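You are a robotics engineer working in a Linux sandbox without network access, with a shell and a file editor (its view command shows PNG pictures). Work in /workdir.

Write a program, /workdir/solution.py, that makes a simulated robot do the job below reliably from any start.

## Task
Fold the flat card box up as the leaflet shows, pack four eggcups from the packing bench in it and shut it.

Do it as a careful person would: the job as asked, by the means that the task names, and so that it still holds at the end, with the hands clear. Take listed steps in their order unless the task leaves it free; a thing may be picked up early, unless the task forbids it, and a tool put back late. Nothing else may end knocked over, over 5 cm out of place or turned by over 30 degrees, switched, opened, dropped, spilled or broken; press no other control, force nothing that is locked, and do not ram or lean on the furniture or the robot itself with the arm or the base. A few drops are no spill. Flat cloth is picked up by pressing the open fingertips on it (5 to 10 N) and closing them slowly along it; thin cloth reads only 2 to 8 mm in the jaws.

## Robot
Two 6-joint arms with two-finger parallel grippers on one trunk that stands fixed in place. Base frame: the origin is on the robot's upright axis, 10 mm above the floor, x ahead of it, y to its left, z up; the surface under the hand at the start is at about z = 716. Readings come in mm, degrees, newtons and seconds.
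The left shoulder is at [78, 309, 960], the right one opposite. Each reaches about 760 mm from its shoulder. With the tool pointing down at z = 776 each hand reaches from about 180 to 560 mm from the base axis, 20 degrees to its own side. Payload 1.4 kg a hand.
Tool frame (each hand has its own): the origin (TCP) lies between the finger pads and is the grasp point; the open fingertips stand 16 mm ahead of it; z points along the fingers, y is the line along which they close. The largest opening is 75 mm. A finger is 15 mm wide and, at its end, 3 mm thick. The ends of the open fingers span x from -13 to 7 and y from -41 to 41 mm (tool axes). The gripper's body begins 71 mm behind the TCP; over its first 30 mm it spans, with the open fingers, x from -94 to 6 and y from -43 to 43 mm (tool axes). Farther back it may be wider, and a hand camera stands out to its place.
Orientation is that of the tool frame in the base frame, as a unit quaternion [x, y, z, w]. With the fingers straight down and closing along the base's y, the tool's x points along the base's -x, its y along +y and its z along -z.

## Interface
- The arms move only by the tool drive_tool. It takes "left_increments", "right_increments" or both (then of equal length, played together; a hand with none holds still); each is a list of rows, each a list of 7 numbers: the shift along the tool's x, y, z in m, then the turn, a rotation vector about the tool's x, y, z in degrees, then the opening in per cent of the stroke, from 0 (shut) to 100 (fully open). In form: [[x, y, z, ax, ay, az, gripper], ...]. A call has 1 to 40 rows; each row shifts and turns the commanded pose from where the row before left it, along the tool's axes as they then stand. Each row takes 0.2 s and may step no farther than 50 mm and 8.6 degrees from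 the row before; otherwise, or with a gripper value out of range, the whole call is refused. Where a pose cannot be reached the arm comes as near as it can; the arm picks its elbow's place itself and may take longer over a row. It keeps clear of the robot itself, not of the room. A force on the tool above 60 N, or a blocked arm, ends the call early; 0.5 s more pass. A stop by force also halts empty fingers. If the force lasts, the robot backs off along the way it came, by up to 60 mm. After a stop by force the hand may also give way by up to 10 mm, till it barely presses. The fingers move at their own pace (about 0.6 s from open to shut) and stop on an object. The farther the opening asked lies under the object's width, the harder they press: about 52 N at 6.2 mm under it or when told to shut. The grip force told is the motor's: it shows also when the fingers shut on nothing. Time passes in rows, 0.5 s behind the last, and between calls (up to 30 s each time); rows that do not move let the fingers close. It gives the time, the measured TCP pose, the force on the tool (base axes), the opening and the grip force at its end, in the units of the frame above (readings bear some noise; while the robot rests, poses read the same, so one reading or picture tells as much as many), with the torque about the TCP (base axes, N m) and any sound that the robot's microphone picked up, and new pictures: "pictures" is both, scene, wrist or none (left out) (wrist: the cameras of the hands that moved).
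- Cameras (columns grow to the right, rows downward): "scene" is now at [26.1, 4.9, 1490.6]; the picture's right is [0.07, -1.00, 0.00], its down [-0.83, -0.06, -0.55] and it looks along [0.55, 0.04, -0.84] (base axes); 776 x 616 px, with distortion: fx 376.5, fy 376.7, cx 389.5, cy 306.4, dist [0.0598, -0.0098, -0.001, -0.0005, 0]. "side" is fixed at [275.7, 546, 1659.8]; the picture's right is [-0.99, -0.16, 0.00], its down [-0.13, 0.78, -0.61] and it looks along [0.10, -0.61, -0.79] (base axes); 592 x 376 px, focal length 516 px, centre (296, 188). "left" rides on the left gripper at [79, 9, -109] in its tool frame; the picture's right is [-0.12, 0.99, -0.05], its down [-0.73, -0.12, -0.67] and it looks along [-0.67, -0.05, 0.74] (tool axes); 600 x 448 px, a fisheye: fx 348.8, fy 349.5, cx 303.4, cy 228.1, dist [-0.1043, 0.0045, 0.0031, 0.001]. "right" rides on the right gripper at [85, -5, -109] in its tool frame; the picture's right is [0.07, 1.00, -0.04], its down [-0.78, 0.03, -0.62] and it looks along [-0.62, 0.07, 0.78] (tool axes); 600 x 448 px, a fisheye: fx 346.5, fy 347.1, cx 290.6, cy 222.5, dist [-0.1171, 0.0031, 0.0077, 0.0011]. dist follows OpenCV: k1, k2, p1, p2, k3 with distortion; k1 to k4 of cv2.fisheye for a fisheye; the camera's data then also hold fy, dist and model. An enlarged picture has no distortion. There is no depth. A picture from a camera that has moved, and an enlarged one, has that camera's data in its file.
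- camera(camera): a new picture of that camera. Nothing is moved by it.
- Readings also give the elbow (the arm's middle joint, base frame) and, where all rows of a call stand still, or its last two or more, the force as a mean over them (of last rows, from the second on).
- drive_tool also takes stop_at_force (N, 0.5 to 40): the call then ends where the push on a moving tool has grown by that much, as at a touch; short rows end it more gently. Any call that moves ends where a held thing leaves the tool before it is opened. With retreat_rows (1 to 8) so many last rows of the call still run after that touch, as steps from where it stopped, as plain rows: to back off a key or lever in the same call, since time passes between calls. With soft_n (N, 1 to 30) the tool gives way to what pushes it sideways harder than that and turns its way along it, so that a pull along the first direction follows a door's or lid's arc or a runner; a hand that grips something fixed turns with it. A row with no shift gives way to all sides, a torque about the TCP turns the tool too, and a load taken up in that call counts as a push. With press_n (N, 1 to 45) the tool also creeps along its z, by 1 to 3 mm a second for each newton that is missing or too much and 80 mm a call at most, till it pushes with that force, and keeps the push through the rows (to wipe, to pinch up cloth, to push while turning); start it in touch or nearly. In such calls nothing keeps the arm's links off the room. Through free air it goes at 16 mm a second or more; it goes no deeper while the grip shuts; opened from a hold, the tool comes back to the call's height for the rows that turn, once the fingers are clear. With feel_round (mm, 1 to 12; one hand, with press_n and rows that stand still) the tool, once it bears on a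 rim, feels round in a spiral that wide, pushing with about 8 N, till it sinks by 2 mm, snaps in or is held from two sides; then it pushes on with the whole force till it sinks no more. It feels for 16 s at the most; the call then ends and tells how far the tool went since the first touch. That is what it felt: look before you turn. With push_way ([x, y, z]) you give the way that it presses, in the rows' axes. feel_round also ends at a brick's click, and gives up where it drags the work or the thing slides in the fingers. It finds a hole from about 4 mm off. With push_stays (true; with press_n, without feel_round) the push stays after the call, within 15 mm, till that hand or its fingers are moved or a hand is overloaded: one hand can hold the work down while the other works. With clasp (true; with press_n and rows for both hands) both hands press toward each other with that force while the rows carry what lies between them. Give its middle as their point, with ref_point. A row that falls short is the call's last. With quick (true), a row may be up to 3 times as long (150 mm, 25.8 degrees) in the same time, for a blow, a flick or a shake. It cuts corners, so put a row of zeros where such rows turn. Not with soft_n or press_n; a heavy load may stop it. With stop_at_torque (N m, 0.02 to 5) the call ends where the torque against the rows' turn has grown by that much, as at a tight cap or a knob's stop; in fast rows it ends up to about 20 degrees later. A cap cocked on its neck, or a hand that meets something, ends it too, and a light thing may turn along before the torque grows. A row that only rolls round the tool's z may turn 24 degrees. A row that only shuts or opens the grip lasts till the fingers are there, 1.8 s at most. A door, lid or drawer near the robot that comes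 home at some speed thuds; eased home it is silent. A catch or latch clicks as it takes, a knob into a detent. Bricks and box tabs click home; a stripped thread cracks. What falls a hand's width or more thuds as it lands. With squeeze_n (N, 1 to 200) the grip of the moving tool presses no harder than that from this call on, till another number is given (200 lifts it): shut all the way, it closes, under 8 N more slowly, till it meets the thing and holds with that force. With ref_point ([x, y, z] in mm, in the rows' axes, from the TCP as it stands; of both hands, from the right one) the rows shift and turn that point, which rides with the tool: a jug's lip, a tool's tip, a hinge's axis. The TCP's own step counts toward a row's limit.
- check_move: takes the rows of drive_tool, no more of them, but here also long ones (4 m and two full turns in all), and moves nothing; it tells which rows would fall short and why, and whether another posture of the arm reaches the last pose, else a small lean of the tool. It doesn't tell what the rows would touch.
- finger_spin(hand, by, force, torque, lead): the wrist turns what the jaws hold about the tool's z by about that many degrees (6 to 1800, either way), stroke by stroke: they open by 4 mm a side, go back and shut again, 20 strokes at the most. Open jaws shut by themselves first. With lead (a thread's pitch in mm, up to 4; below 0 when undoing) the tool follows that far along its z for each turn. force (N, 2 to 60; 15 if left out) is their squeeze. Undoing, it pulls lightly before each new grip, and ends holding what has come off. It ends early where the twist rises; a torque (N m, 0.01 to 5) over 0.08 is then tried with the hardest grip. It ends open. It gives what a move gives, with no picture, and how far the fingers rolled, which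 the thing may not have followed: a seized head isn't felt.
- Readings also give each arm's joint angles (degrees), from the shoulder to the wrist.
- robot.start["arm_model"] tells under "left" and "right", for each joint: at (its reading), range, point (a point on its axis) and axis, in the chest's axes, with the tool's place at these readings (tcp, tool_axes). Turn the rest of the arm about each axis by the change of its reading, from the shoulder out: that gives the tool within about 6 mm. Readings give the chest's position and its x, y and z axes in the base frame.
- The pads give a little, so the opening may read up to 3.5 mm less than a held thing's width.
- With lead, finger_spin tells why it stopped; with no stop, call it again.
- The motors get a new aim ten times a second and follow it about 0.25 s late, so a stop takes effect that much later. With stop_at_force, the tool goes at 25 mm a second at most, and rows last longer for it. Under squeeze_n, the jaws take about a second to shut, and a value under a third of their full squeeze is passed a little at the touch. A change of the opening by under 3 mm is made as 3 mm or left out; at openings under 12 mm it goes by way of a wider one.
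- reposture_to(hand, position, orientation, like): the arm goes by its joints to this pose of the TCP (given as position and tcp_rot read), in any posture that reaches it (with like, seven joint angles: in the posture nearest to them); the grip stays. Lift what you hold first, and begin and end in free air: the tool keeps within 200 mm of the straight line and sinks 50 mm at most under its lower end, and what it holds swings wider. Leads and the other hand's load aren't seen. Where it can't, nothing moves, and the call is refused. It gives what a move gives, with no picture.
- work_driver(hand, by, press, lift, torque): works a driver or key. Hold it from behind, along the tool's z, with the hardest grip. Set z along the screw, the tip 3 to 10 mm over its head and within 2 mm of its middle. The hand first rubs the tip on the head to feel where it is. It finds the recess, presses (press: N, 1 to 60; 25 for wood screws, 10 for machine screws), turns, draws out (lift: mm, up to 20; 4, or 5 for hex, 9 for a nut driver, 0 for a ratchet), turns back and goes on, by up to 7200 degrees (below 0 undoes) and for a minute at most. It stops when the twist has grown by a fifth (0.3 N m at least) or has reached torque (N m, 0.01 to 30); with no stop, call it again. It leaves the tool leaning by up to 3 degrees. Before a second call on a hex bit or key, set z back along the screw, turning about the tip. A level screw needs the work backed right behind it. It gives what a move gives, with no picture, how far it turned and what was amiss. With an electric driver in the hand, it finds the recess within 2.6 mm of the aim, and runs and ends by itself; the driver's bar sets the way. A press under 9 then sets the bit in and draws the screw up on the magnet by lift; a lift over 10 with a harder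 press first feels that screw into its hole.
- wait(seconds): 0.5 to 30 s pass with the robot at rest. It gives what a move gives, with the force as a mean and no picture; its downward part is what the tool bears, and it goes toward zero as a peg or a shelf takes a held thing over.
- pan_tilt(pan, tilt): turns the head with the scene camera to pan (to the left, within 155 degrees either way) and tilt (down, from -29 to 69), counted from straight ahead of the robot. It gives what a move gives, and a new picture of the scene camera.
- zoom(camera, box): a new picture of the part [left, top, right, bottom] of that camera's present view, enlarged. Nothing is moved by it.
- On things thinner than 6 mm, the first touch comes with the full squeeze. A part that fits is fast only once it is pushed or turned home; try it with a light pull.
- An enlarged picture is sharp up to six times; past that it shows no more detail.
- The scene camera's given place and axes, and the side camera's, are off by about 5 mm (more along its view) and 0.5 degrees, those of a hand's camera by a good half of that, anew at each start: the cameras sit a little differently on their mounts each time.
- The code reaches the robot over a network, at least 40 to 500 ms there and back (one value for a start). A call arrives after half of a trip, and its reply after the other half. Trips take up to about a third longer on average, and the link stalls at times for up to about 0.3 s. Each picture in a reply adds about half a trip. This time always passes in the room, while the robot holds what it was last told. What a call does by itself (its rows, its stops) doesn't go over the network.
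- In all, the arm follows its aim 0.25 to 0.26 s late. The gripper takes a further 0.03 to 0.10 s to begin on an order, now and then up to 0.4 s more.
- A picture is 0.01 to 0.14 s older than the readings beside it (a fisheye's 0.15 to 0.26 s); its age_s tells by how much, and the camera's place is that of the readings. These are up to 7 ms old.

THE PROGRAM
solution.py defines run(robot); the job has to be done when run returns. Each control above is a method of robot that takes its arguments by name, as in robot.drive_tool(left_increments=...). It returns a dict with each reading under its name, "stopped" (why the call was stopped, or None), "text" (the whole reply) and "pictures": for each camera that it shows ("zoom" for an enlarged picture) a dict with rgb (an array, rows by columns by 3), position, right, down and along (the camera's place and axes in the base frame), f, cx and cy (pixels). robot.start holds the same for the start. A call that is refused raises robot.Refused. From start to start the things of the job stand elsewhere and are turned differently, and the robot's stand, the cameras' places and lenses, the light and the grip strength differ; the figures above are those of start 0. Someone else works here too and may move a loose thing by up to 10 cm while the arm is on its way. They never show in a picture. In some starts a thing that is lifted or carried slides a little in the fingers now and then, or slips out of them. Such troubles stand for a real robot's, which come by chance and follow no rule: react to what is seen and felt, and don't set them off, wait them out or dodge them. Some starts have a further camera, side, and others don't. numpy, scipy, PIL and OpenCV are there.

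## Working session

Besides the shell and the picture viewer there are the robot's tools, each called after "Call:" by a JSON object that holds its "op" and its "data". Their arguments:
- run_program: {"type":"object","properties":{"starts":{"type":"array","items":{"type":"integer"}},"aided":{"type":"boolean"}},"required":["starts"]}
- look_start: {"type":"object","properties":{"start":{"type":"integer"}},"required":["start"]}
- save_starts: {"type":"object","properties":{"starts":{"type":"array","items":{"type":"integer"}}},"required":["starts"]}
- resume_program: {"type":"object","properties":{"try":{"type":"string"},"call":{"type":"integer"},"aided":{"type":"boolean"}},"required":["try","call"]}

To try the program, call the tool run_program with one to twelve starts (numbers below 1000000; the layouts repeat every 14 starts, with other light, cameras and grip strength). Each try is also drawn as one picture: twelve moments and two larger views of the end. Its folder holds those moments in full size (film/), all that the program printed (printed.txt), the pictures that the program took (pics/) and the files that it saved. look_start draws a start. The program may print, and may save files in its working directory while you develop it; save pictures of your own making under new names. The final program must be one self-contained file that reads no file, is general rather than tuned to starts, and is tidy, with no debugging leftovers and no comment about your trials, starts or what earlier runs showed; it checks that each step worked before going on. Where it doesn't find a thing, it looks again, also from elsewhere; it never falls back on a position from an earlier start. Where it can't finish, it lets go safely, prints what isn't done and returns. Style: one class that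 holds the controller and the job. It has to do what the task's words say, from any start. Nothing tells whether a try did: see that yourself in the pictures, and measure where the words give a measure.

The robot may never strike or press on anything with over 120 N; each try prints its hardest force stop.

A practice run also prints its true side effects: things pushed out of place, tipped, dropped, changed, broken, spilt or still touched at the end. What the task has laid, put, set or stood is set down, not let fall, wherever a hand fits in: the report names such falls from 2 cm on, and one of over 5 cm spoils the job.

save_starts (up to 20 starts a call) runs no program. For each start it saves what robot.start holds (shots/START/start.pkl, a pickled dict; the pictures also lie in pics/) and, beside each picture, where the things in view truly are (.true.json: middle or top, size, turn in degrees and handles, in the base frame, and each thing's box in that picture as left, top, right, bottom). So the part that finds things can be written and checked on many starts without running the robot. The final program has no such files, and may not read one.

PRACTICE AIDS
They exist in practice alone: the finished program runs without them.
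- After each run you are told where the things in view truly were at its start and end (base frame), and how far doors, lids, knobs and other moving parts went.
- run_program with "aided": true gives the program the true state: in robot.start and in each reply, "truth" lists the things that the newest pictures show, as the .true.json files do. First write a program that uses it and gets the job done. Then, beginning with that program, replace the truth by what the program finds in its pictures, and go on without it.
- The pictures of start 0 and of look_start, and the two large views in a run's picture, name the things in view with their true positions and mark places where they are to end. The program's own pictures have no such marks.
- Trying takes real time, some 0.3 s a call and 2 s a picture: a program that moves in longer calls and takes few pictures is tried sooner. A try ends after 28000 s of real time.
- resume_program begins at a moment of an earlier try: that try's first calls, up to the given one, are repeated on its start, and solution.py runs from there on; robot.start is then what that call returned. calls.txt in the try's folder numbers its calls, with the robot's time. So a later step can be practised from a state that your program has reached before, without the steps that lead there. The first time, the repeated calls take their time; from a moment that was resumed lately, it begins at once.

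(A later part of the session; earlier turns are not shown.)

```bash
cd /workdir; cat src/e_act.py
```

```text
    # ------------------------------------------------------------------ ways of the hands

    def way(self, point, axes, grip=None, force=(0, 0, 0), at=(0, 0, 0)):
        """A way that is given in the box frame; the force acts at an offset from the fingertips' middle."""
        box = turn(self.state[BOX[3]] * EZ)
        return Way(self.spot(*point), box @ axes, grip, np.r_[box @ force, box @ np.cross(at, force)])

    def local(self, point):
        return turn(-self.state[BOX[3]] * EZ) @ (point - self.state[BOX[:3]])

    def obstacles(self):
        """Small balls that cover the rims of the eggcups and the edges of the box."""
        balls = [(*cup + 18 * heading(angle) + 27 * EZ, 8) for cup in self.cups for angle in range(0, 360, 45)]
        for corners in self.corners():
            for a, b in zip(corners, np.roll(corners, 1, 0)):
                balls += [(*p, THICK / 2) for p in np.linspace(a, b, 2 + int(np.linalg.norm(b - a) / 12))]
        return np.array(balls)

    def margin(self, hand, ways, obstacles, other=None, least=-np.inf):
        """The least room that an arm has at these ways, in its joints and from all that is about it."""
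        if other is None:
            other = self.balls(OTHER[hand], self.goal[OTHER[hand]], self.grip[OTHER[hand]])
        q, room = None, np.inf
        for way in ways:
            q, miss = self.solve(hand, way.point, way.axes, q, self.true_pose)
            if miss > 0.2:
                return -10 - 15 * miss
            grip = self.grip[hand] if way.grip is None else way.grip
            balls, true = (self.balls(hand, q, grip, pose) for pose in (None, self.true_pose(hand, q)))
            aimed = self.trunk_gap(self.balls(hand, q + self.give(hand, q, way.force), 50)) if way.force[2] < -20 else 99
            body = np.delete(true, [0, 1, 2, 9, 10, 11], 0)
            rooms = np.array([1.2 * np.abs(self.model[hand]["range"] - q[:, None]).min() - 6, 0.6 * (q[2] - 24),
                              (body[:, 2] - body[:, 3]).min() - self.state[BOX[2]] + 4, self.gap(body, obstacles) + 6,
                              min(self.trunk_gap(balls), aimed - 20) / 2 - 3, self.gap(balls, other) / 2 - 3])
            self.rooms = np.minimum(rooms, self.rooms if room < np.inf else rooms)  # DEV
            room = min(room, -4 * np.log(np.exp(-rooms / 4).sum()))
            if room <= least:
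                break
        return room

    def choose(self, hand, options, ways, ample=15, other=None):
        """The first option whose ways leave the arm ample room, or else the one that leaves it the most."""
        obstacles, best, most = self.obstacles(), None, -np.inf
        for option in options:
            room = self.margin(hand, ways(option), obstacles, other, most)
            if room > most:
                best, most = option, room
            if room > ample:
                break
        return best

    def here(self, hand):
        return Way(*self.tip(hand, self.goal[hand]), self.grip[hand], self.force[hand])

    def above(self, way, height=SAFE):
        level = max(way.point[2], self.state[BOX[2]] + height + self.hang(way.axes))
        return way._replace(point=np.r_[way.point[:2], level], force=FREE)

    def rise(self, hand, height=SAFE):
        way = self.here(hand)
        if way.force.any() or way.point[2] < self.above(way, height).point[2] - 3:
            self.move({hand: [way._replace(force=way.force / 2), way._replace(force=FREE), self.above(way, height)]})

    def visit(self, hand, way, height=SAFE):
        """Takes a hand up, over and down to a way."""
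        self.rise(hand, height)
        self.swing(hand, self.above(way, height))
        self.move({hand: [way]})
        self.check_arrival(hand)

    def check_arrival(self, hand):
        if np.linalg.norm(self.tip(hand)[0] - self.here(hand).point) > 22:
            raise RuntimeError(f"the {hand} hand is held up")

    def retire(self, hand):
        """Takes a hand out of the other's way and out of the head's view."""
        side = 1 if hand == "left" else -1
        way = Way(np.array([200, side * 560, self.state[BOX[2]] + 230]), down(side * 60))
        if np.linalg.norm(self.here(hand).point - way.point) > 50:
            self.rise(hand)
            self.swing(hand, way)

    def hold(self, hand, x, y, ways=()):
        """Pins the card to the bench with shut fingers, at or ahead of a spot, clear of the other hand's ways."""
        def fingers(option, z=THICK + 3, press=0.0):
            shift, lean, toward = option
            return self.way((x, y + shift, z), down(toward - 75 * side, lean, toward), 0, (0, 0, -press))

        side, x = -1 if hand == "left" else 1, max(x, 25 - self.inset(0, y))
        ahead = bearing(self.spot(x, y) - self.model[hand]["point"][0]) - self.state[BOX[3]]
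        other = [self.balls(OTHER[hand], self.solve(OTHER[hand], *way[:2])[0], way.grip) for way in ways]
        options = product((0, 25, 50, 75, 110) if ways else (0,), (35, 43, 50, 56), (70 * side, 90 * side, ahead))
        option = self.choose(hand, sorted(options, key=lambda o: o[0] + (o[1] - 35) ** 2 / 6),
                             lambda o: [fingers(o, press=28)], 2, np.vstack(other) if ways else None)
        for again in range(2):
            self.visit(hand, fingers(option, 15))
            self.move({hand: [fingers(option, press=press) for press in (0, 5, 14, 28)]}, 6)
            if y < -100:
                self.forget([FOLD["back"], FOLD["lid"]], 2, 0)
            if self.measure([self.overview()], {}) or again:
                return
            self.survey()

    # ------------------------------------------------------------------ creases

    def finger(self, point, axes, grip, side, force=(0, 0, 0)):
        """The way that puts the lowest corner of the pad on a side at a point of the box frame."""
        at = axes[:, 1] * np.sign(axes[:, 1] @ side) * grip / 2 - axes[:, 0] * np.clip(60 * axes[2, 0], -7, 6)
        return self.way(point - at, axes, grip, force, at)

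    def stance(self, name, roll):
        """Tool axes with the right hand's pads along a crease, and the place on it to work at; the left hand holds."""
        def placed(option):
            flip, tilt, along = option
            axes = turn(roll * heading(out + 90)) @ down(ahead - flip, tilt, ahead)
            return axes, np.r_[crease, 0] + along * heading(ahead)

        def ways(option):
            axes, foot = placed(option)
            return [self.finger(foot + u * heading(out) + z * EZ, axes, 60, heading(out))
                    for u, z in ((width + 8, 0), (width + 8, SAFE), (20, SAFE), (20, 20), (-15, 38), (-0.7 * width, 15))]

        self.survey()
        crease, (out, width) = PANELS[name][1], FLAPS[name]
        ahead = (out + 90) % 180
        option = self.choose("right", [(flip, tilt, along) for tilt in (30, 20, 40, 10) for flip in (0, 180)
                                       for along in (-15, -35, 10)], ways, 8)
        self.hold("left", -25 * heading(out)[0], 5 if "side" in name else -185, ways(option))
        return placed(option)

    def prise(self, hand, name, crease, again):
        """Pinches a panel's edge against a finger that stands behind its crease, and rolls it up."""
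        def jaws(option, angle, spare=None, press=0.0, share=1.0, lift=0.0):
            flip, tilt, along = option
            span = (back + width * heading(angle)[0]) * heading(out) + (width * heading(angle)[1] - THICK) * EZ
            grip = min(STROKE, np.linalg.norm(span) + (spare or 0))
            axes = turn(np.degrees(np.arcsin(unit(span)[2])) * heading(out - 90)) @ down(out + 90 * flip, tilt, out + 90 * flip)
            foot = np.r_[crease, THICK + lift + 7 * np.sin(np.radians(tilt))] + along * heading(out + 90) - back * heading(out)
            return self.way(foot + grip / 2 * unit(span), axes, 0 if spare is None else grip,
                            -press * (EZ + 0.04 * (spare is None) * heading(out)), -share * span / 2)

        (out, width), flat = FLAPS[name], self.state[FOLD[name]] < RAISED
        width *= heading(self.state[FOLD[name]])[0]
        back = 14 if flat else 67 - width
        option = self.choose(hand, [(f, t, a) for t in (0, 5, 10) for f in (1, -1) for a in np.roll((0, -25, 25), again)],
                             lambda o: [jaws(o, 0, 8, PRESS, 0.5, 15), jaws(o, 42, 8)], -1)
        most = next((angle for angle in range(50 if flat else 70, 30, -4)
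                     if self.solve(hand, *jaws(option, angle + 4, 0)[:2])[1] < 2.5), 30)
        self.visit(hand, jaws(option, 10, 12, lift=40))
        trials = () if not flat else (7, 17, 29) if again else (25,)     # each lets the next take the edge deeper
        for top in (*trials, most):
            self.move({hand: [jaws(option, 0, 12, lift=22 if flat else 42)]})
            if not self.measure([self.shoot(hand)], {}):
                raise RuntimeError("the box is not where it was")
            self.move({hand: [jaws(option, -1, 12, press, 0) for press in (0, 2, 4, 5, 7)]
                       + [jaws(option, -1, 12, k * PRESS, 0.5 * k) for k in np.linspace(0.3, 1, 6)]}, 5)
            self.move({hand: [jaws(option, -1, None, PRESS, 0.5)] * 6}, squeeze_n=(18, 16, 20, 15)[again] if flat else 8)
            self.pad("pinched", hand, crease, out)
            self.move({hand: [jaws(option, angle, None, np.clip(51 - 0.6 * angle, 24, PRESS), min(1, 0.8 + angle / 6))
                              for angle in np.r_[-1:2:0.6, 2:top:2.2, [top] * (1 + top // 7 if flat else 40)]]})
            self.pad("a %d" % top, hand, crease, out)
            held = self.reply[hand + "_opening"] > width - 10
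            home = ([jaws(option, angle, None, PRESS) for angle in np.linspace(top, 0.4 * top, 8)] if top in trials
                    else [jaws(option, k * top, 2, 24) for k in (0.95, 0.85, 0.7, 0.55)])
            self.move({hand: home + [jaws(option, top / 3, 12, press) for press in (24, 24, 12, 0, 0)]
                       + [jaws(option, top / 3, 12, lift=6)]})
            if not held:
                break
            self.state[FOLD[name]] = max(self.state[FOLD[name]], top / 2 - 5)
        self.move({hand: [self.here(hand)]}, squeeze_n=200)

    def lift(self, hand, name):
        """Lifts a flat panel that stands out over the bench's edge from below."""
        def pad(angle, share=0.0, push=0.0, off=0.0):
            c, s = heading(angle)[:2]
            along, across = c * heading(out) + s * EZ, c * EZ - s * heading(out)
            return self.finger(foot + width * along + off * heading(out) + 15 * axes[:, 2], axes, STROKE,
                               heading(out), share * MOMENT / width * across - push * along)

        crease, (out, width) = PANELS[name][1], FLAPS[name]
        axes, foot = self.stance(name, 22)
        self.visit(hand, pad(0, off=15))
        self.move({hand: [pad(0, 0, push) for push in (0, 3)]
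                   + [pad(angle, min(1, angle / 15), np.interp(angle, (20, 50), (6.5, 0))) for angle in range(0, 56, 5)]}, 8)
        self.pad("lifted", hand, crease, out)
        self.move({hand: [pad(angle, angle / 25 - 1) for angle in range(50, 24, -5)] + [pad(25, off=20)]}, 8)

    def bend(self, hand, name, top, press=0.0, dwell=0):
        """Pushes a raised panel over to the angle top and lets it come back slowly."""
        crease, (out, width), start = PANELS[name][1], FLAPS[name], self.state[FOLD[name]]
        axes, foot = self.stance(name, 0)
        reach = width - 12

        def pad(angle, torque=0.0, off=0.0, press=0.0):
            c, s = heading(angle)[:2]
            if angle <= 90:
                u, z = width * c + THICK / 2, max(4, width * s - 12 - 5 * c)
                force = np.array([-1 - 0.2 * c, 0]) / (width * max(s, 0.55))
            else:
                u, z, force = reach * c + THICK / 2 * s, reach * s + THICK / 2 * (1 - c), np.array([-s, c]) / reach
            push = (torque * force[0] - 0.6 * s * press) * heading(out) + (torque * force[1] - press) * EZ
            return self.finger(foot + (u + off) * heading(out) + z * EZ, axes, 50, heading(out),
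                               push + 0.3 * abs(push[0]) * EY)           # toward the holding hand, not to turn the box

        self.visit(hand, pad(start, off=9))
        torque = MOMENT
        self.move({hand: [pad(start, k * torque) for k in (0, 0.3, 0.6, 0.8)]
                   + [pad(a, torque) for a in np.linspace(start, 105, 20)]}, 8)
        for _ in range(3):
            self.pad("torque %.0f" % torque, hand, crease, out)
            behind = (self.local(self.tip(hand)[0]) - self.local(pad(105).point)) @ heading(out)
            if behind < 4:
                break
            torque += 0.12 * min(behind, 10) * reach
            self.move({hand: [pad(105, torque)] * 2})
        self.move({hand: [pad(a, torque) for a in np.arange(110, top, 6)]
                   + [pad(top, torque, press=k * press) for k in (0, 0.5, 1)]}, 8)
        if dwell:
            self.call("wait", seconds=dwell)
        self.pad("bent", hand, crease, out)
        self.move({hand: [pad(top * (KEEP + k * (1 - KEEP)), torque * max(k, 0)) for k in np.arange(1, -0.25, -0.1)]}, 8)
        self.pad("off", hand, crease, out)
        self.rise(hand)

    def tuck(self, hand, across, along, top=157):
        """One finger takes an ear round its crease, low down at first; then the other backs the side from outside."""
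        ear = ("far" if across > 0 else "near") + (" front ear" if along > 0 else " back ear")
        start, out, ahead = np.clip(self.state[FOLD[ear]], -48, -40), across * EX, along * EY
        crease = 80 * out + 83 * ahead

        def jaws(tilt, angle, push=0.0, off=0.0):
            c, s = heading(angle)[:2]
            low = np.interp(angle, (-30, 5, 40, 70), (0, 1, 1, 0))
            inner = 4 - 40 * s + 5 * c + off
            grip = max(0, np.interp(angle, (110, top), (22, 1)) - inner) * np.interp(angle, (45, 70), (0, 1))
            axes = down((28 * low * across - 90) * along, tilt, -90 * along)
            point = crease + inner * out + (40 * c + 5 * s + 15 - 7 * low) * ahead + (20 - 11 * low) * EZ
            return self.finger(point, axes, grip, -out, -push * (c * out + s * ahead) * np.interp(angle, (130, top), (1, 0)))

        tilt = self.choose(hand, (40, 33, 47),
                           lambda t: [self.above(jaws(t, start, off=20)), jaws(t, 5), jaws(t, 40), jaws(t, top)], 6)
        self.visit(hand, jaws(tilt, start, off=20))
        self.move({hand: [jaws(tilt, a, 0.7) for a in np.linspace(start, 30, 8)]}, 10)
        self.pad('30', hand, crease[:2], 90 - 90 * across, -1)
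        self.check_arrival(hand)
        self.move({hand: [jaws(tilt, a, 1) for a in np.linspace(38, top, 16)]}, 10)
        self.call("wait", seconds=4)
        self.pad("top", hand, crease[:2], 90 - 90 * across, -1)
        self.move({hand: [jaws(tilt, a, (a - 80) / (top - 80)) for a in np.linspace(top, 75, 9)]}, 10)
        self.pad("off", hand, crease[:2], 90 - 90 * across, -1)
< truncated lines 251-316 >
...rn(-lean * EX) @ EY
            force = np.interp(roll, (60, 115), (0, 0.7)) * MOMENT / 33 * inner[:, 2]
            force += max(0, MOMENT * (front - 45) / 43 - np.cross(point - 86.5 * EY, force)[0]) / 46 * wall[:, 2]
            grip = ((wall @ [0, 53, -THICK / 2] + (0, 86.5, THICK / 2) - point)
                    @ (across if front + lean < 90 else wall[:, 2] / (wall[:, 2] @ across)))
            return self.finger(point + (13, off, 0), turn(-lean * EX) @ down(0, 10, 0), grip + gap, -EY, force * (off == 0))

        def pinch(z, grip, press):
            return self.way((20, min(83.5, 91 - grip / 2), z), down(0, 10, 0), grip, (0, 0, -press))

        def height():
            return self.local(self.tip("left")[0])[2]

        self.visit("left", jaws(0, 45), 130)
        self.move({"left": [jaws(0, 1)]}, 8)
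        self.pad("s 0", "left", (0, 86.5), 90, -1)
        self.move({"left": [jaws(k) for k in np.arange(1, 33) / 8]}, 8)
        self.pad("s 4", "left", (0, 86.5), 90, -1)
        self.move({"left": [pinch(*step) for step in ((38, 30, 5), (32, 30, 7), (28, 27, 9), (27, 23, 8), (27, 19, 6))]}, 4)
        for press in (11, 15, 20, 25):
            self.move({"left": [pinch(min(27, height()), 0, 5)] * 9}, squeeze_n=35)
            self.pad("shut", "left", (0, 86.5), 90, -1)
            width = self.reply["left_opening"]
            if width < 4:
                break
            if width < 11.5 and height() < 36:
                return
            self.move({"left": [pinch(27, width + 10, k * press) for k in (0.5, 0.7, 0.9, 1, 1)]}, 4)
        raise RuntimeError("the inner wall does not go down")

    def latch_hem(self):
        """The right hand stops the inner wall's foot and pushes it; the left one presses it down by its rim."""
        def stop(y, z, push=0.0, press=0.0):
            return self.way((-35, wall + y, z), down(-15, 55, 75), 0, (0, push, -press))

        def rim(z, push=0.0, press=0.0):
            return self.way((0, wall - 3, z), down(62, 10, -28), 0, (0, -0.7 * push, -press))

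        self.rise("right", 20)
        wall, jaws = self.local(self.tip("left")[0])[1], self.here("left")
        self.move({"right": [stop(-30, 22), stop(-8, 18), stop(-7, 17, 3)]}, 12)
        steps = ((4, 2), (5, 5), (5.5, 9.5), (5.5, 9.5), (1.5, 9.5))
        self.move({"left": [jaws._replace(force=jaws.force - stop(0, 0, push - 1.5).force) for push, _ in steps],
                   "right": [stop(-7, 6, *step) for step in steps]}, 6)
        self.pad("stop", "right", (0, 86.5), 90, 1)
        self.pad("left", "left", (0, 86.5), 90, -1)
        wall, jaws = self.local(self.tip("left")[0])[1], Way(*self.tip("left"), 26)
        self.move({"left": [jaws] * 4 + [self.above(jaws, 65)]}, squeeze_n=200)
        self.move({"left": [rim(75)]})
        self.move({"left": [rim(58), rim(57, press=4), rim(56, press=8)]}, 4)
        self.pad("10", "left", (0, 86.5), 90, -1)
        for push, press in ((7, 32), (8, 46)):
            steps = list(zip(push * np.array([0.5, 0.8, 1, 1, 1, 1, 1, 1, 1, 0.8, 0.6, 0.5]),
                             np.r_[9, 10, 11, 11, np.geomspace(11, press, 8)]))
            self.move({"left": [rim(55, *step) for step in steps], "right": [stop(-5, 10, step[0]) for step in steps]})
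            self.pad("push %d" % push, "right", (0, 86.5), 90, 1)
            self.pad("40", "left", (0, 86.5), 90, -1)
            for _ in range(3):
                if not self.clicks:
                    self.call("wait", seconds=3)                         # tight tabs creep home
            if self.clicks:
                break
        self.move({"left": [rim(55, press=25)], "right": [stop(-8, 9), stop(-25, 15)]})
        self.rise("left")
        self.pad("off", "left", (0, 86.5), 90, -1)

    def swing_back(self, end):
        """The jaws take the lid by its flap, pull the back wall up by it and let it down to the angle end."""
        flap = self.state[FOLD["flap"]]

        def jaws(tilt, back, grip, pull=0.0, depth=25):
            point, _ = self.card("flap", (0, depth - 339, -grip / 2), back=back, lid=0)
            return self.finger(np.maximum(point, (0, -400, 3)), turn(min(50, 90 - flap - back) * EX) @ down(0, tilt, 0),
                               grip, -EY, pull * turn(-back * EX) @ (0, -1, 0.15))

        start, top = self.state[FOLD["back"]] + 0.8 * self.state[FOLD["lid"]], min(90, 130 - flap)
        level = max(start, 40 - flap)
        tilt = self.choose("right", (10, 20, 30), lambda t: [jaws(t, start, 50, depth=-30), jaws(t, top, 0)], 3)
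        self.visit("right", jaws(tilt, start, 50, depth=-30))
        self.move({"right": [jaws(tilt, start, 50, depth=28), jaws(tilt, level, 26)] + [jaws(tilt, level, 0)] * 5}, 8)
        self.pad("held", "right", (0, -86.5), -90, 1)
        self.move({"right": [jaws(tilt, back, 0, 3) for back in np.linspace(level, top, 16)]}, 12)
        self.pad("up", "right", (0, -86.5), -90, 1)
        if self.reply["right_opening"] < 1:
            raise RuntimeError("the flap is not in the jaws")
        self.call("wait", seconds=8 if end else 1)
        self.move({"right": [jaws(tilt, back, 0, 2) for back in np.linspace(top, end, 12)]}, 15)
        self.pad("rest", "right", (0, -86.5), -90, 1)
        self.move({"right": [jaws(tilt, end + 4, grip) for grip in (0, 0, 30, 50, 50)] + [jaws(tilt, end + 4, 50, depth=-30)]}, 10)

    def straddle(self, first, second, force, tilt=5):
        """The way that puts the fingertips at two points of the box's middle plane."""
        _, y, z = span = np.subtract(second, first)
        axes = turn(bearing((y, z)) * EX) @ down(0, tilt, 0)
        return self.way(first + span / 2 + 0.1 * tilt * EZ, axes, np.linalg.norm(span), force)

    def bring_lid(self):
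        """The right hand brings the lid over while the left one backs the front wall."""
        def under(point, lean=55, grip=0.0, force=(0, 0, 0)):
            return self.finger(np.array(point), turn(lean * EX) @ down(0, 5, 0), grip, EY, force)

        def behind(angle, push=0.0, press=0.0):
            back = min(90, angle / 1.15)
            point, _ = self.card("lid", (0, -197, 0), back=back, lid=angle - back)
            lean = np.interp(angle, (70, 110, 126, 149), (55, 64, 63, 46))  # the lower finger backs the wall
            return under(point, lean, min(1.2 * (point[2] - 12), STROKE), (0, push, -press))

        def ahead(y, push=0.0):
            return self.way((0, y, 42), turn(-50 * EX) @ down(0, 5, 0), 0, (0, -push, 0))

        angles = np.linspace(30, 149, 25)
        pushes = np.interp(angles, (30, 100, 120, 140, 149), (0, 1.3, 3.2, 3, 1))
        self.visit("left", ahead(105))
        self.visit("right", under((0, -350, 40)))
        self.move({"right": [under((0, -330, 9))]})
        self.move({"left": [ahead(91)],
                   "right": [under((0, y, z)) for y, z in ((-284, 9), (-262, 60), (-226, 122))] + [behind(30)]}, 10)
        self.pad("R", "right", (0, -86.5), -90, 1)
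        self.move({"left": [ahead(91, push) for push in pushes],
                   "right": [behind(angle, push, max(0, angle - 90) / 40) for angle, push in zip(angles, pushes)]}, 6)
        self.pad("R", "right", (0, -86.5), -90, 1)
        self.pad("L", "left", (0, 86.5), 90, 1)
        self.move({"left": [ahead(135)]}, 12)

    def tuck_flap(self):
        """One left finger takes the lid down, the other bends the flap into the box; the right hand backs the wall."""
        def jaws(rise, flap, push=0.0, press=1.0, lever=29):
            folds = dict(back=90, lid=90 - rise, flap=flap)
            return self.straddle(self.card("lid", (0, -264, 0), **folds)[0],
                                 self.card("flap", (0, -299 - lever, 0), **folds)[0], turn(rise * EX) @ (0, -push, -press), 15)

        def both(steps, pace):
            wall = [self.straddle((0, -89, 44), (0, -42, 84), (0, 1 + step[2], -1)) for step in steps]
            self.move({"left": [jaws(*step) for step in steps], "right": wall}, pace)
            self.pad("R", "right", (0, -86.5), -90, 1)
            self.pad("L", "left", (0, 86.5), 90, 1)

        self.move({"left": [self.way((0, y, 162), down(0, 5, 0), 60) for y in (150, 55)] + [jaws(34, 35), jaws(28, 25)]}, 12)
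        both([(24, 20, 0), (21, 20, 0), (21, 35, 0)], 4)
        push = 3.5
        both([(21, flap, np.interp(flap, (50, 75), (0, push))) for flap in range(45, 116, 5)], 4)
        for _ in range(4):
            left, right = (self.local(self.tip(hand)[0])[1] - self.local(self.here(hand).point)[1] for hand in HANDS)
            if left - right < 3:
                break
            push += 0.1 * min(left - right, 10)
            both([(21, 115, push)] * 2, 4)
        both([(rise, 115, push) for rise in (18, 15, 13, 11)], 3)
        both([(11, 100, push / 2, 2, 21), (10, 70, 1, 3, 20), (9, 20, 0, 3, 22)], 3)
        both([(4, -10, 0, 4), (0, -20, 0, 7), (-1, -20, 0, 10), (-1, -20, -1, 10)], 3)

    # ------------------------------------------------------------------ carrying

    def drag(self, place):
        """Takes a raised side by its faces and slides the box to a place (x, y, turn)."""
        def jaws(option, share, wide, z=22.0):
            across, flip, tilt = option
            self.state[BOX] = start + share * (end - start)
            lean = 0.4 * share * (93 - sides[across])                    # a side that leans springs the box back
            x, y, grip = (83, -3, 24) if self.clicks else (81 + 8 * wide + lean, -25, STROKE)
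            way = self.way((across * x, y, z), down(90 * flip, tilt, 90 * flip), wide * grip)
            self.state[BOX] = start
            return way

        start, end = self.state[BOX], np.insert(np.array(place, float), 2, self.state[BOX[2]])
        sides = {-1: self.state[FOLD["near side"]], 1: self.state[FOLD["far side"]]}
        option = self.choose("right", [(a, f, t) for t in (10, 20, 30, 0, 40) for f in (1, -1) for a in sides
                                       if sides[a] >= min(40, max(sides.values()))],
                             lambda o: [jaws(o, share, 1, z) for share in (0, 1) for z in (22, SAFE)], 5)
        self.visit("right", jaws(option, 0, 1))
        self.move({"right": [jaws(option, 0, wide) for wide in (0.8, 0.6, 0.4, 0.2, 0, 0, 0, 0)]}, squeeze_n=35)
        self.move({"right": [jaws(option, share, 0, 30) for share in np.linspace(0, 1, 8)]}, 12)
        last, pull = jaws(option, 1, 0, 30), np.zeros(6)
        for _ in range(2):
            point, axes = self.tip("right")
            pull += np.r_[0.1 * np.clip(last.point - point, -15, 15)[:2], 0, 0, 0, 120 * turn_vector(last.axes @ axes.T)[2]]
            self.move({"right": [last._replace(force=pull.copy())]})
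        self.move({"right": [jaws(option, 1, wide, 26) for wide in (0, 0, 0.2, 0.5, 0.75, 1)]}, squeeze_n=200)
        self.state[BOX] = end
        self.rise("right")

    def cup_way(self, foot, yaw, lean, grip):
        """The jaws about an eggcup that stands at foot."""
        yaw += self.state[BOX[3]]
        return Way(foot + 15 * EZ + (0.5 + 12 * np.tan(np.radians(lean))) * heading(yaw), down(yaw, lean, yaw), grip)

    def cup_grips(self, cup, place):
        """The yaw and lean with which the left hand takes an eggcup, and those with which it sets it down."""
        def ways(foot, option, grip):
            return [self.cup_way(foot, *option, grip), self.cup_way(foot + ALOFT * EZ, *option, grip)]

        def best(foot, lean, grip):
            ahead = bearing(foot - self.model["left"]["point"][0]) * (not self.packed(foot))
            return self.choose("left", [(yaw, lean) for yaw in sorted(range(-120, 61, 15), key=lambda y: abs(y - ahead))],
                               lambda option: ways(foot, option, grip), 6)

        return self.choose("left", ((best(cup, lean, STROKE), best(place, lean, 60)) for lean in (10, 20, 30, 0, 38, 46, 55)),
                           lambda pair: ways(cup, pair[0], STROKE) + ways(place, pair[1], 60), 4)

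    def carry(self, cup, place):
        """Takes the eggcup that stands at cup and sets it down at place; tells whether it got there."""
        pick, put = self.cup_grips(cup, place)
        self.visit("left", self.above(self.cup_way(cup, *pick, STROKE)))
        seen = [foot for foot in self.find_cups(self.shoot("left"), cup, 70) if np.linalg.norm(foot - cup) < 25]
        if not seen:
            return False
        return self.transfer(self.cup_way(seen[0], *pick, STROKE), self.cup_way(place, *put, 0))

    def transfer(self, pick, put):
        """The left hand shuts on an eggcup at one way and lets go of it at another; tells whether it held it so long."""
        def over(way, lift, grip=0):
            return way._replace(point=way.point + lift * EZ, grip=grip)

        self.move({"left": [over(pick, 35, pick.grip), pick]}, 10)
        self.move({"left": [over(pick, 0)] * 5}, squeeze_n=9)
        self.laden = True
        for way, lift in ((pick, ALOFT), (put, ALOFT), (put, 10), (put, -2)):
            if self.reply["left_opening"] > 30:
                self.move({"left": [over(way, lift)]}, 15 if lift > 0 else 4)
                self.tell("carry", "left", "back")  # DEV
        width, self.laden = self.reply["left_opening"], False
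        self.move({"left": [self.here("left")._replace(grip=min(STROKE, width + 10))] * 2}, squeeze_n=200)
        self.rise("left")
        return width > 30

    def stand_up(self, middle, mouth, place):
        """Takes an eggcup that lies on its side and sets it down at place, as upright as the arm can turn it."""
        def pick(option):
            sense, lean, roll = option
            axes = turn(roll * heading(mouth)) @ down(mouth + 90 - 90 * sense, sense * lean, mouth)
            return Way(middle + 4 * axes[:, 2], axes, STROKE - abs(roll) / 3)

        def put(option):
            tilt, aside = option
            axes = down(ahead + aside, lean + sense * (90 - tilt), ahead + aside)
            return Way(place + min(18 + tilt / 4, 27) * EZ + 4 * axes[:, 2], axes, 60)

        grips = sorted(product((1, -1), range(-40, 56, 10), (0, 15, -15, 30, -30)),
                       key=lambda grip: abs(grip[0] * (grip[1] - 10) + 45) + abs(grip[2]) / 3)
        sense, lean, _ = grip = self.choose("left", grips, lambda o: [pick(o), self.above(pick(o))], 3)
        ahead = bearing(place - self.model["left"]["point"][0])
        stand = self.choose("left", product(range(0, 91, 10), (0, -30, 30, -60, 60, -90, 90)),
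                            lambda o: [put(o), self.above(put(o))], 3)
        self.visit("left", self.above(pick(grip)))
        seen, _, score = self.find_fallen_cup(self.shoot("left"), middle, 70)
        log("   fallen", middle, mouth, seen, _, score, grip, stand, place)  # DEV
        if score > 0.42 and np.linalg.norm(seen - middle) < 20:
            middle = seen
        self.transfer(pick(grip), put(stand))

    def packed(self, cup):
        return np.abs(self.local(cup)[:2]).max() < 75
```

```bash
cd /workdir; cat dev.py e4.py; cat t11.sh; cat tmp/c2.py; cat sum.sh
```

```text
import pickle, os, time, traceback
np.set_printoptions(precision=1, suppress=True, linewidth=200)
LOG = open('log.txt', 'a')
import builtins
def log(*a): builtins.print(*a, file=LOG, flush=True)
def print(*a): log('PRINT', *a, '@', [f.name for f in traceback.extract_tb(__import__('sys').exc_info()[2])][1:])
NAMES = {'left side': 'far side', 'right side': 'near side', 'front wall': 'front', 'wall top': 'rim', 'inner wall': 'inner', 'back wall': 'back', 'lid': 'lid', 'lid flap': 'flap',
         'left front ear': 'far front ear', 'right front ear': 'near front ear', 'left back ear': 'far back ear', 'right back ear': 'near back ear', 'left lid wing': 'far wing', 'right lid wing': 'near wing'}
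def short(n): return ''.join(w[0] for w in n.split()).upper() if ' ' in n else n
class Dev(BoxPacker):
    ncall = 0; npic = 0
    def call(self, control, **k):
        self.ncall += 1
        r = BoxPacker.call(self, control, **k)
        self.note(r)
        for line in r['text'].split('\n'):
            if not line.startswith(('stops so far', 't:', 'left_', 'right_', 'chest', 'head', 'left joints', 'right joints')) and control not in ('camera', 'zoom'): log('   >>', self.ncall, line[:300])
        return r
    def note(self, r):
        if not hasattr(self, 'T'): self.T = {}
        self.fresh = set()
        for t in r.get('truth', []):
            if t['name'].startswith('flat'):
                n = NAMES.get(t['name'][14:], t['name'][14:]); self.T[n] = t; self.fresh.add(n)
    def truth(self, *names):
        if '' not in self.T: return ''
        b = self.T['']
        return 'T[%d %d %d %d t%d] ' % (*b['centre'], b['yaw'] % 360 - 180, b['tilt']) + ' '.join('%s=%.1f%s' % (short(n), self.T[n]['now'], '' if n in self.fresh else '?') for n in (names or CREASES) if n in self.T and (names or abs(self.T[n]['now']) > 1))
    def choose(self, hand, options, ways, *a):
        o = BoxPacker.choose(self, hand, options, ways, *a); who = traceback.extract_stack()[-2].name
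        if who != 'best':
            m = self.margin(hand, ways(o), self.obstacles(), *a[1:])
            if who in ('crease_hem', 'swing_back', 'raise_front'): log('   ch', who, o)
            elif m < 0: log('   choose', who, hand, o if not isinstance(o, np.ndarray) else '', 'room %.0f' % m, ' '.join('%s%.0f' % p for p in zip(('joint', 'elbow', 'bench', 'box', 'trunk', 'arm'), self.rooms) if p[1] < 6))
        return o
    fits = ()
    def fit(self, p, *a):
        r = BoxPacker.fit(self, p, *a)
        self.fits = (*self.fits, '%s%d/%d' % (p['camera'][0], *r))
        return r
    def calibrate(self, hand, spots):
        self.fits = (); BoxPacker.calibrate(self, hand, spots); log(self.ncall, 'cal', *self.fits, self.state[BOX], self.truth('lid'))
    def measure(self, cameras, folds):
        self.fits = (); n = self.ncall; pickle.dump(([p['n'] for p in cameras], folds, self.dump()), open('m%03d.pkl' % n, 'wb'))
        self.fresh = set().union(*[p['fresh'] for p in cameras])
        r = BoxPacker.measure(self, cameras, folds)
        d = (self.state[BOX[[0, 1, 3]]] - truebox(self)) if self.fresh and '' in self.T else ''
        pickle.dump((self.T, self.fresh), open('t%03d.pkl' % n, 'wb'))
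        log(n, 'LOOK', *self.fits[-len(cameras):], self.state[BOX[[0, 1, 3]]], 'err', d, *['%s=%.0f(%s)' % (short(k), self.state[FOLD[k]], '%.0f' % self.T[k]['now'] if k in self.fresh else '') for k in CREASES if k in folds or (k in self.fresh and abs(self.T[k]['now'] - self.state[FOLD[k]]) > 6)], '' if r else 'LOST')
        return r
    def carry(self, cup, place):
        r = BoxPacker.carry(self, cup, place); log(self.ncall, 'carry', cup[:2], place[:2], r); return r
    def drag(self, place):
        log(self.ncall, 'drag', np.array(place)); BoxPacker.drag(self, place)
    def gauge_mount(self, hand):
        BoxPacker.gauge_mount(self, hand); log('   mount', hand, self.state[MOUNT[hand]])
    def tell(self, tag, hand, *names):
        log(self.ncall, tag, hand[0], self.local(self.tip(hand)[0]), 'F', turn(-self.state[BOX[3]] * EZ) @ self.felt(hand), self.truth(*names))
    watch = (); tags = ()
    def pad(self, tag, hand, crease, out, side=1):
        if self.watch and tag.split()[0] in self.tags: self.shoot(hand, None if tag == 'L' else (160, 90, 440, 300))
        q = self.joints(hand); L = self.levers(hand, q); Wr = np.linalg.solve(L / STIFFNESS[:, None], self.strain(hand) - self.slack_slopes(hand, q) @ self.slack[hand][0])
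        p, A = self.tip(hand); o = heading(out + self.state[BOX[3]])
        p = self.local(p + A[:, 1] * np.sign(A[:, 1] @ o) * side * self.reply[hand + '_opening'] / 2 - A[:, 0] * np.clip(60 * A[2, 0], -7, 6)) - np.r_[crease, 0]; F = self.felt(hand)
        log('    .', self.ncall, tag, 'u %.1f v %.0f z %.1f Fu %.1f Fv %.1f Fz %.1f' % (p @ heading(out), p @ heading(out + 90), p[2], F @ o, F @ np.cross(EZ, o), F[2]), 'g %.1f %.0f' % (self.reply[hand + '_opening'], self.reply[hand + '_grasp_force']), self.truth(*self.watch) if self.fresh else '')
    def shoot(self, camera, box=None, head=None):
        p = BoxPacker.shoot(self, camera, box, head); p.update(n=self.ncall, fresh=self.fresh)
        cv2.imwrite('p%03d_%s.jpg' % (self.ncall, camera), p['rgb'][..., ::-1], [1, 95])
        pickle.dump((dict(p, rgb=None, red=None), self.dump()), open('p%03d.pkl' % self.ncall, 'wb'))
        return p
    def dump(self): return {k: ({a: b for a, b in v.items() if a not in ('pictures', 'rgb', 'red')} if k in ('reply', 'scene') else v) for k, v in self.__dict__.items() if k not in ('robot', 'last')}
    def save(self, tag):
        pickle.dump(self.dump(), open('ck_%s.pkl' % tag, 'wb')); log('== checkpoint', tag, 'call', self.ncall, 't', self.reply['t'], self.truth())
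    @staticmethod
    def load(robot, path):
        b = Dev.__new__(Dev); d = pickle.load(open(path, 'rb')); b.__dict__.update(d[-1] if isinstance(d, tuple) else d); b.robot = robot
        return b
    def play(self, tracks, **o):
        n = len(next(iter(tracks.values()))); g = 999; tg = 999
        for k in list(range(0, n, 3)) + [n - 1]:
            B = [self.balls(h, *(tracks[h][k][:2] if h in tracks else (self.goal[h], self.grip[h]))) for h in HANDS]
            g = min(g, self.gap(*B)); tg = min(tg, *map(self.trunk_gap, B))
        if g < 15 or tg < 12: log('   !! gap %.0f trunk %.0f' % (g, tg))
        BoxPacker.play(self, tracks, **o)
def run(robot):
    try: main(robot)
    except Exception: log(traceback.format_exc(limit=-4))
def W(b,x,y,z,yaw,lean=0,toward=0,g=None,F=(0,0,0),at=(0,0,0)):
    th=b.state[BOX[3]]
    return Way(b.spot(x,y,z),down(yaw+th,lean,toward+th),g,np.r_[turn(th*EZ)@np.array(F,float),turn(th*EZ)@np.cross(at,F)])
def snap(b,cam='scene',at=(0,0,30),half=230):
    if not hasattr(b,'sc'): b.sc={k:v for k,v in b.shoot('scene').items() if k!='rgb'}
    u=b.pixels(b.sc,b.spot(*at)); h=half*b.sc['f']/np.linalg.norm(b.spot(*at)-b.sc['position'])
    return b.shoot('scene',[u[0]-h,u[1]-h*.79,u[0]+h,u[1]+h*.79])
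def side(b,at=(0,0,30),half=130):
    P=b.robot.start['pictures']['side'] if 'side' in b.robot.start.get('pictures',{}) else pickle.load(open('/workdir/shots/4/start.pkl','rb'))['pictures']['side']
    v=np.array([P['right'],P['down'],P['along']])@(b.spot(*at)-P['position']); u=project(P,v); h=half*P['f']/v[2]; box=[int(x) for x in (u[0]-h,u[1]-h*.63,u[0]+h,u[1]+h*.63)]
    r=b.call('camera',camera='side')['pictures']['side'] if box is None else b.call('zoom',camera='side',box=box)['pictures']['zoom']
    cv2.imwrite('p%03d_side.jpg'%b.ncall,r['rgb'][...,::-1])
def truebox(b):
    T=b.T; M={'near side':(-81.5,0),'far side':(81.5,0),'front':(0,86.5),'back':(0,-86.5)}
    ks=[k for k in M if k in b.fresh]
    A=np.array([M[k] for k in ks]+[(0,0)]);B=np.array([T[k]['pivot'][:2] for k in ks]+[T['']['centre'][:2]])
    a=A-A.mean(0);c=B-B.mean(0); th=np.degrees(np.arctan2(np.sum(a[:,0]*c[:,1]-a[:,1]*c[:,0]),np.sum(a*c))) if len(ks)>1 else T['']['yaw']%360-180
    return np.r_[B.mean(0)-turn(th*EZ)[:2,:2]@A.mean(0),th]
def sync(b): b.state[BOX[[0,1,3]]]=truebox(b)+(3,2,0)
def look(b):
    for n in CREASES:
        if n in b.T: b.state[FOLD[n]]=b.T[n]['now']
    b.forget(BOX[[0,1,3]],(6,6,2)); BoxPacker.fit(b,b.overview())
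def folds(b):
    for n in CREASES:
        if n in b.T: b.state[FOLD[n]]=b.T[n]['now']
for d in runs/$1_*; do echo "## $d"; sed -n '/x_ready/,$p' $d/log.txt | grep -v "carry l\|checkpoint" | sed -E 's/\(\[[-0-9., ]*\], 0\),? ?/./g; s/\.0\b//g; s/([0-9]\.[0-9][0-9])[0-9]+/\1/g' | cut -c1-200; done
import sys; sys.path.insert(0,'/workdir/tmp')
from g1 import *
import time
def pic(f):
    p=pickle.load(open(f[:f.rindex('_')]+'.pkl','rb'))[0]; b=load(f[:f.rindex('_')]+'.pkl'); p['rgb']=cv2.imread(f)[...,::-1]; return b,p
if __name__=='__main__':
  for f in ['/workdir/runs/101_start161/p071_scene.jpg']+[[f for f in sorted(glob.glob(d+'/p*_scene.jpg')) if int(f[-13:-10])>80 and pickle.load(open(f[:-10]+'.pkl','rb'))[0]['f']<500][0] for d in sorted(glob.glob('/workdir/runs/101_*'))[1:]]:
    b,p=pic(f); b.cups=b.find_cups(p); t=time.time(); print(f[-22:],len(b.cups),b.find_fallen_cup(p,np.array([450,140,b.state[BOX[2]]+25]),310),round(time.time()-t,1))
#!/bin/bash
# sum.sh NNN : checkpoints reached and troubles of each start of a run
cd /workdir; for d in runs/$1_*; do echo "## $d: $(grep -o 'checkpoint [a-z_]* call [0-9]*' $d/log.txt | awk '{printf "%s %s, ", substr($2,1,9), $4}')"; grep -E 'PRINT|GAVE|Error|heard' $d/log.txt | sed 's/; the commanded pose is now the measured one//; s/a move was cut short: //; s/PRINT While//' | cut -c1-170 | uniq -c | tr -s ' ' | head -${2:-4}; done
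```

```bash
cd /workdir; sed -n 248,320p src/e_act.py; cat tmp/g1.py; cat tmp/c3.py
```

```text
        self.pad("top", hand, crease[:2], 90 - 90 * across, -1)
        self.move({hand: [jaws(tilt, a, (a - 80) / (top - 80)) for a in np.linspace(top, 75, 9)]}, 10)
        self.pad("off", hand, crease[:2], 90 - 90 * across, -1)
        self.rise(hand)

    def card(self, name, point, **folds):
        """Where a point of the flat blank would be in the box frame with these folds, and its panel's axes."""
        state = self.state.copy()
        state[BOX], state[[FOLD[crease] for crease in folds]] = 0, list(folds.values())
        axes, shift = self.frames(state)[name]
        return axes @ point + shift, axes

    def hem(self, front, roll):
        """The outside of the front wall and the inner wall: the ridge between them, and the axes of each."""
        rim = np.interp(roll, (20, 50, 140, 180), (2, 12, 18, 85))
        ridge, inner = self.card("inner", (0, 144.5, 0), front=front, rim=rim, inner=roll - rim)
        return ridge, turn(front * EX), inner

    def raise_front(self, hand):
        """Shut fingers wedge under the inner wall's edge and push the front wall upright."""
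        def wedge(tilt, front, share=1.0, off=0.0):
            ridge, _, inner = self.hem(front, 8 + 32 * share)
            return self.finger(ridge + 34 * inner[:, 1] + off * EY, turn(-35 * EX) @ down(0, tilt, 0), 0, -EY,
                               share * MOMENT / 90 * unit([0, -1, 0.9 - front / 70]))

        tilt = self.choose(hand, (10, 20, 30), lambda t: [wedge(t, 0), wedge(t, 85)], 6)
        self.visit(hand, wedge(tilt, 0, 0, 25))
        self.move({hand: [wedge(tilt, front, min(1, front / 10)) for front in range(0, 86, 5)]}, 8)
        self.call("wait", seconds=6)
        self.pad("up", hand, (0, 86.5), 90, -1)
        self.move({hand: [wedge(tilt, 35 + 50 * k, k) for k in np.linspace(1, 0, 8)]}, 10)
        self.pad("off", hand, (0, 86.5), 90, -1)

    def crease_hem(self, hand):
        """The jaws take the inner wall by its faces, raise the front wall by it if need be, and break its crease."""
        def jaws(tilt, front, roll, grip, torques=(0, 0), depth=22):
            ridge, _, inner = self.hem(front, roll)
            force = np.cross(EX, ridge - 86.5 * EY) * MOMENT * (torques[0] - torques[1]) / 58 ** 2
            way = self.way(ridge + inner @ [0, depth, THICK / 2], turn((front + roll - 90) * EX) @ down(0, tilt, 0),
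                           grip, force, -depth * inner[:, 1])
            return way._replace(force=way.force + np.r_[0, 0, 0, MOMENT * torques[1] * heading(self.state[BOX[3]])])

        front, roll = self.state[FOLD["front"]], self.state[FOLD["rim"]] + self.state[FOLD["inner"]]
        grip = 70 if front > 20 else 40
        tilt = self.choose(hand, (10, 20, 30), lambda t: [jaws(t, front, roll, grip), jaws(t, 26, 96, 0)], 6)
        self.visit(hand, jaws(tilt, front, roll, grip, depth=65), 130)
        self.move({hand: [jaws(tilt, front, roll, grip)] + [jaws(tilt, front, roll, 0)] * 4}, 10)
        self.pad("pinch", hand, (0, 86.5), 90, -1)
        if front < 35:
            self.move({hand: [jaws(tilt, front + 10, roll, 0, (0.8, 0)), jaws(tilt, 84, 26, 0, (0.8, -0.6))]}, 6)
            self.call("wait", seconds=6)
            self.pad("up", hand, (0, 86.5), 90, -1)
            self.move({hand: [jaws(tilt, 50, 50, 0)]}, 6)
        self.move({hand: [jaws(tilt, 38, 55, 0, (0, 0.7)), jaws(tilt, 26, 96, 0, (-0.2, 0.6))]}, 6)
        self.call("wait", seconds=5)
        self.pad("broken", hand, (0, 86.5), 90, -1)
        self.move({hand: [jaws(tilt, 45, 55, 0), jaws(tilt, 64, 44, 0, (0.3, -0.1))]}, 6)
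        self.pad("up", hand, (0, 86.5), 90, -1)
        self.move({hand: [jaws(tilt, 45, 55, 0)] + [jaws(tilt, 45, 55, 60)] * 3 + [jaws(tilt, 45, 55, 60, depth=70)]}, 8)
        self.pad("off", hand, (0, 86.5), 90, -1)

    def roll_hem(self):
        """One finger backs the front wall, the other rolls the inner wall over the ears; then the jaws pinch both."""
        stages = np.array([(44, 74, 60, 12), (62, 85, 54, 0), (72, 95, 38, 0), (72, 112, 24, 0), (76, 140, 8, 0)])

        def jaws(stage, off=0.0):
            front, roll, lean, gap = (np.interp(stage, range(len(stages)), v) for v in stages.T)
            ridge, wall, inner = self.hem(front, roll)
            point, across = ridge + 33 * inner[:, 1], turn(-lean * EX) @ EY
            force = np.interp(roll, (60, 115), (0, 0.7)) * MOMENT / 33 * inner[:, 2]
            force += max(0, MOMENT * (front - 45) / 43 - np.cross(point - 86.5 * EY, force)[0]) / 46 * wall[:, 2]
            grip = ((wall @ [0, 53, -THICK / 2] + (0, 86.5, THICK / 2) - point)
                    @ (across if front + lean < 90 else wall[:, 2] / (wall[:, 2] @ across)))
import feas,glob,re
from feas import *
def load(path):
    b=D.__new__(D); d=pickle.load(open(path,'rb')); b.__dict__.update(d[-1] if isinstance(d,tuple) else d); b.robot=R; b.out=[]; return b
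if __name__=='__main__':
  for d in sorted(glob.glob('/workdir/runs/086_*')+glob.glob('/workdir/runs/082_*')+glob.glob('/workdir/runs/076_*')):
    L=open(d+'/log.txt').read(); m=re.search(r'\. (\d+) s 0.*\n.*s 4 (.*?) g ',L)
    if not m: continue
    n=int(m[1]); f=max(p for p in glob.glob(d+'/p???.pkl') if int(p[-7:-4])<n)
    b=load(f); rec=[]
    def play(tracks,**o):
        BoxPacker.play(b,tracks,**o)
        B=[b.balls(h,b.goal[h],b.grip[h],b.true_pose(h,b.goal[h])) for h in HANDS]
        G=np.linalg.norm(B[0][:,None,:3]-B[1][:,:3],axis=2)-B[0][:,None,3]-B[1][:,3]
        A=b.balls('right',b.goal['right']+b.give('right',b.goal['right'],b.force['right']),0)
        rec.append('g%.0f%s a%.0f q%s'%(G.min(),np.unravel_index(G.argmin(),G.shape),b.gap(B[0],A),b.goal['left'].round()))
    b.play=play; b.roll_hem('left')
    p,A=b.tip('right',b.goal['right'])
    print(d[-12:],m[2],'R',b.local(p)[:2].round(),A[:,2].round(2)*10); print('     ',*[r.replace('np.int64','') for r in rec[-4:-2]])
  print(b.model['left']['range'].T)
import sys; sys.path.insert(0,'/workdir/tmp')
from c2 import *
out=[]
for f in ['/workdir/runs/101_start161/p071_scene.jpg','/workdir/runs/101_start172/p282_scene.jpg']:
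    b,p=pic(f); V=b.bench_map(p,25,np.array([140,-170]),(620,620),1.); v=np.log(cv2.blur(V,(3,3))+10); v=v-v[...,1:2]; v-=np.median(v[150:,:],(0,1))
    g=lambda x:np.dstack([np.clip(128+500*x,0,255)]*3)
    out.append(np.hstack([V[...,::-1],g(-v[...,0]),g(-v[...,2])]))
    if '161' in f: print((-v[90:126:4,80:116:4,0]*100).round(),(-v[90:126:8,80:116:4,2]*100).round(),sep='\n')
cv2.imwrite('/workdir/tmp/a.png',cv2.resize(np.vstack(out),None,fx=.6,fy=.6,interpolation=cv2.INTER_AREA))
```

```bash
cd /workdir; ls; ls -la src; wc -l src/*; cat ed.py 2>/dev/null || cat tmp/ed.py
```

```text
a1.py
a10.py
a11.py
a12.py
a13.py
a14.py
a15.py
a16.py
a17.py
a18.py
a19.py
a2.py
a3.py
a30.py
a31.py
a32.py
a4.py
a5.py
a6.py
a7.py
a8.py
a9.py
build.sh
cal4.npy
core.py
dev.py
dry.py
e1.py
e10.py
e11.py
e2.py
e3.py
e4.py
e5.py
e5_pack.py
e6.py
e7.py
e8.py
e9.py
ed.py
feas.py
flat.py
g1.py
geo.py
la.py
lg.sh
lib0.py
log.txt
mk.sh
mont.py
o1.py
o2.py
opt.py
pics
pr.py
pr2.py
pr3.py
py
runs
shots
show.sh
solution.py
src
start0
sum.sh
t11.sh
t9.sh
tmp
v1.py
v2.py
v3.py
v4.py
v5.py
v6.py
total 112
drwxr-xr-x 2 agent agent  4096 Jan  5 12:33 .
drwxr-xr-x 8 agent agent  4096 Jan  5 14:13 ..
-rw-r--r-- 1 agent agent 10504 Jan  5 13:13 a_base.py
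-rw-r--r-- 1 agent agent  7670 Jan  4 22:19 b_kin.py
-rw-r--r-- 1 agent agent  7059 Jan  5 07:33 c_move.py
-rw-r--r-- 1 agent agent 19957 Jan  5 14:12 d_see.py
-rw-r--r-- 1 agent agent 34072 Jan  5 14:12 e_act.py
-rw-r--r-- 1 agent agent 17264 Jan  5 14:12 f_job.py
  210 src/a_base.py
  141 src/b_kin.py
  107 src/c_move.py
  314 src/d_see.py
  567 src/e_act.py
  352 src/f_job.py
 1691 total
def sub(f,a,b):
    s=open(f).read(); assert a in s,(f,a); open(f,'w').write(s.replace(a,b))
def cut(f,a,b,new):
    s=open(f).read(); i=s.index(a); j=s.index(b,i); open(f,'w').write(s[:i]+new+s[j:])
A,B,C,D,E,F=('/workdir/src/%s.py'%n for n in ('a_base','b_kin','c_move','d_see','e_act','f_job'))
```

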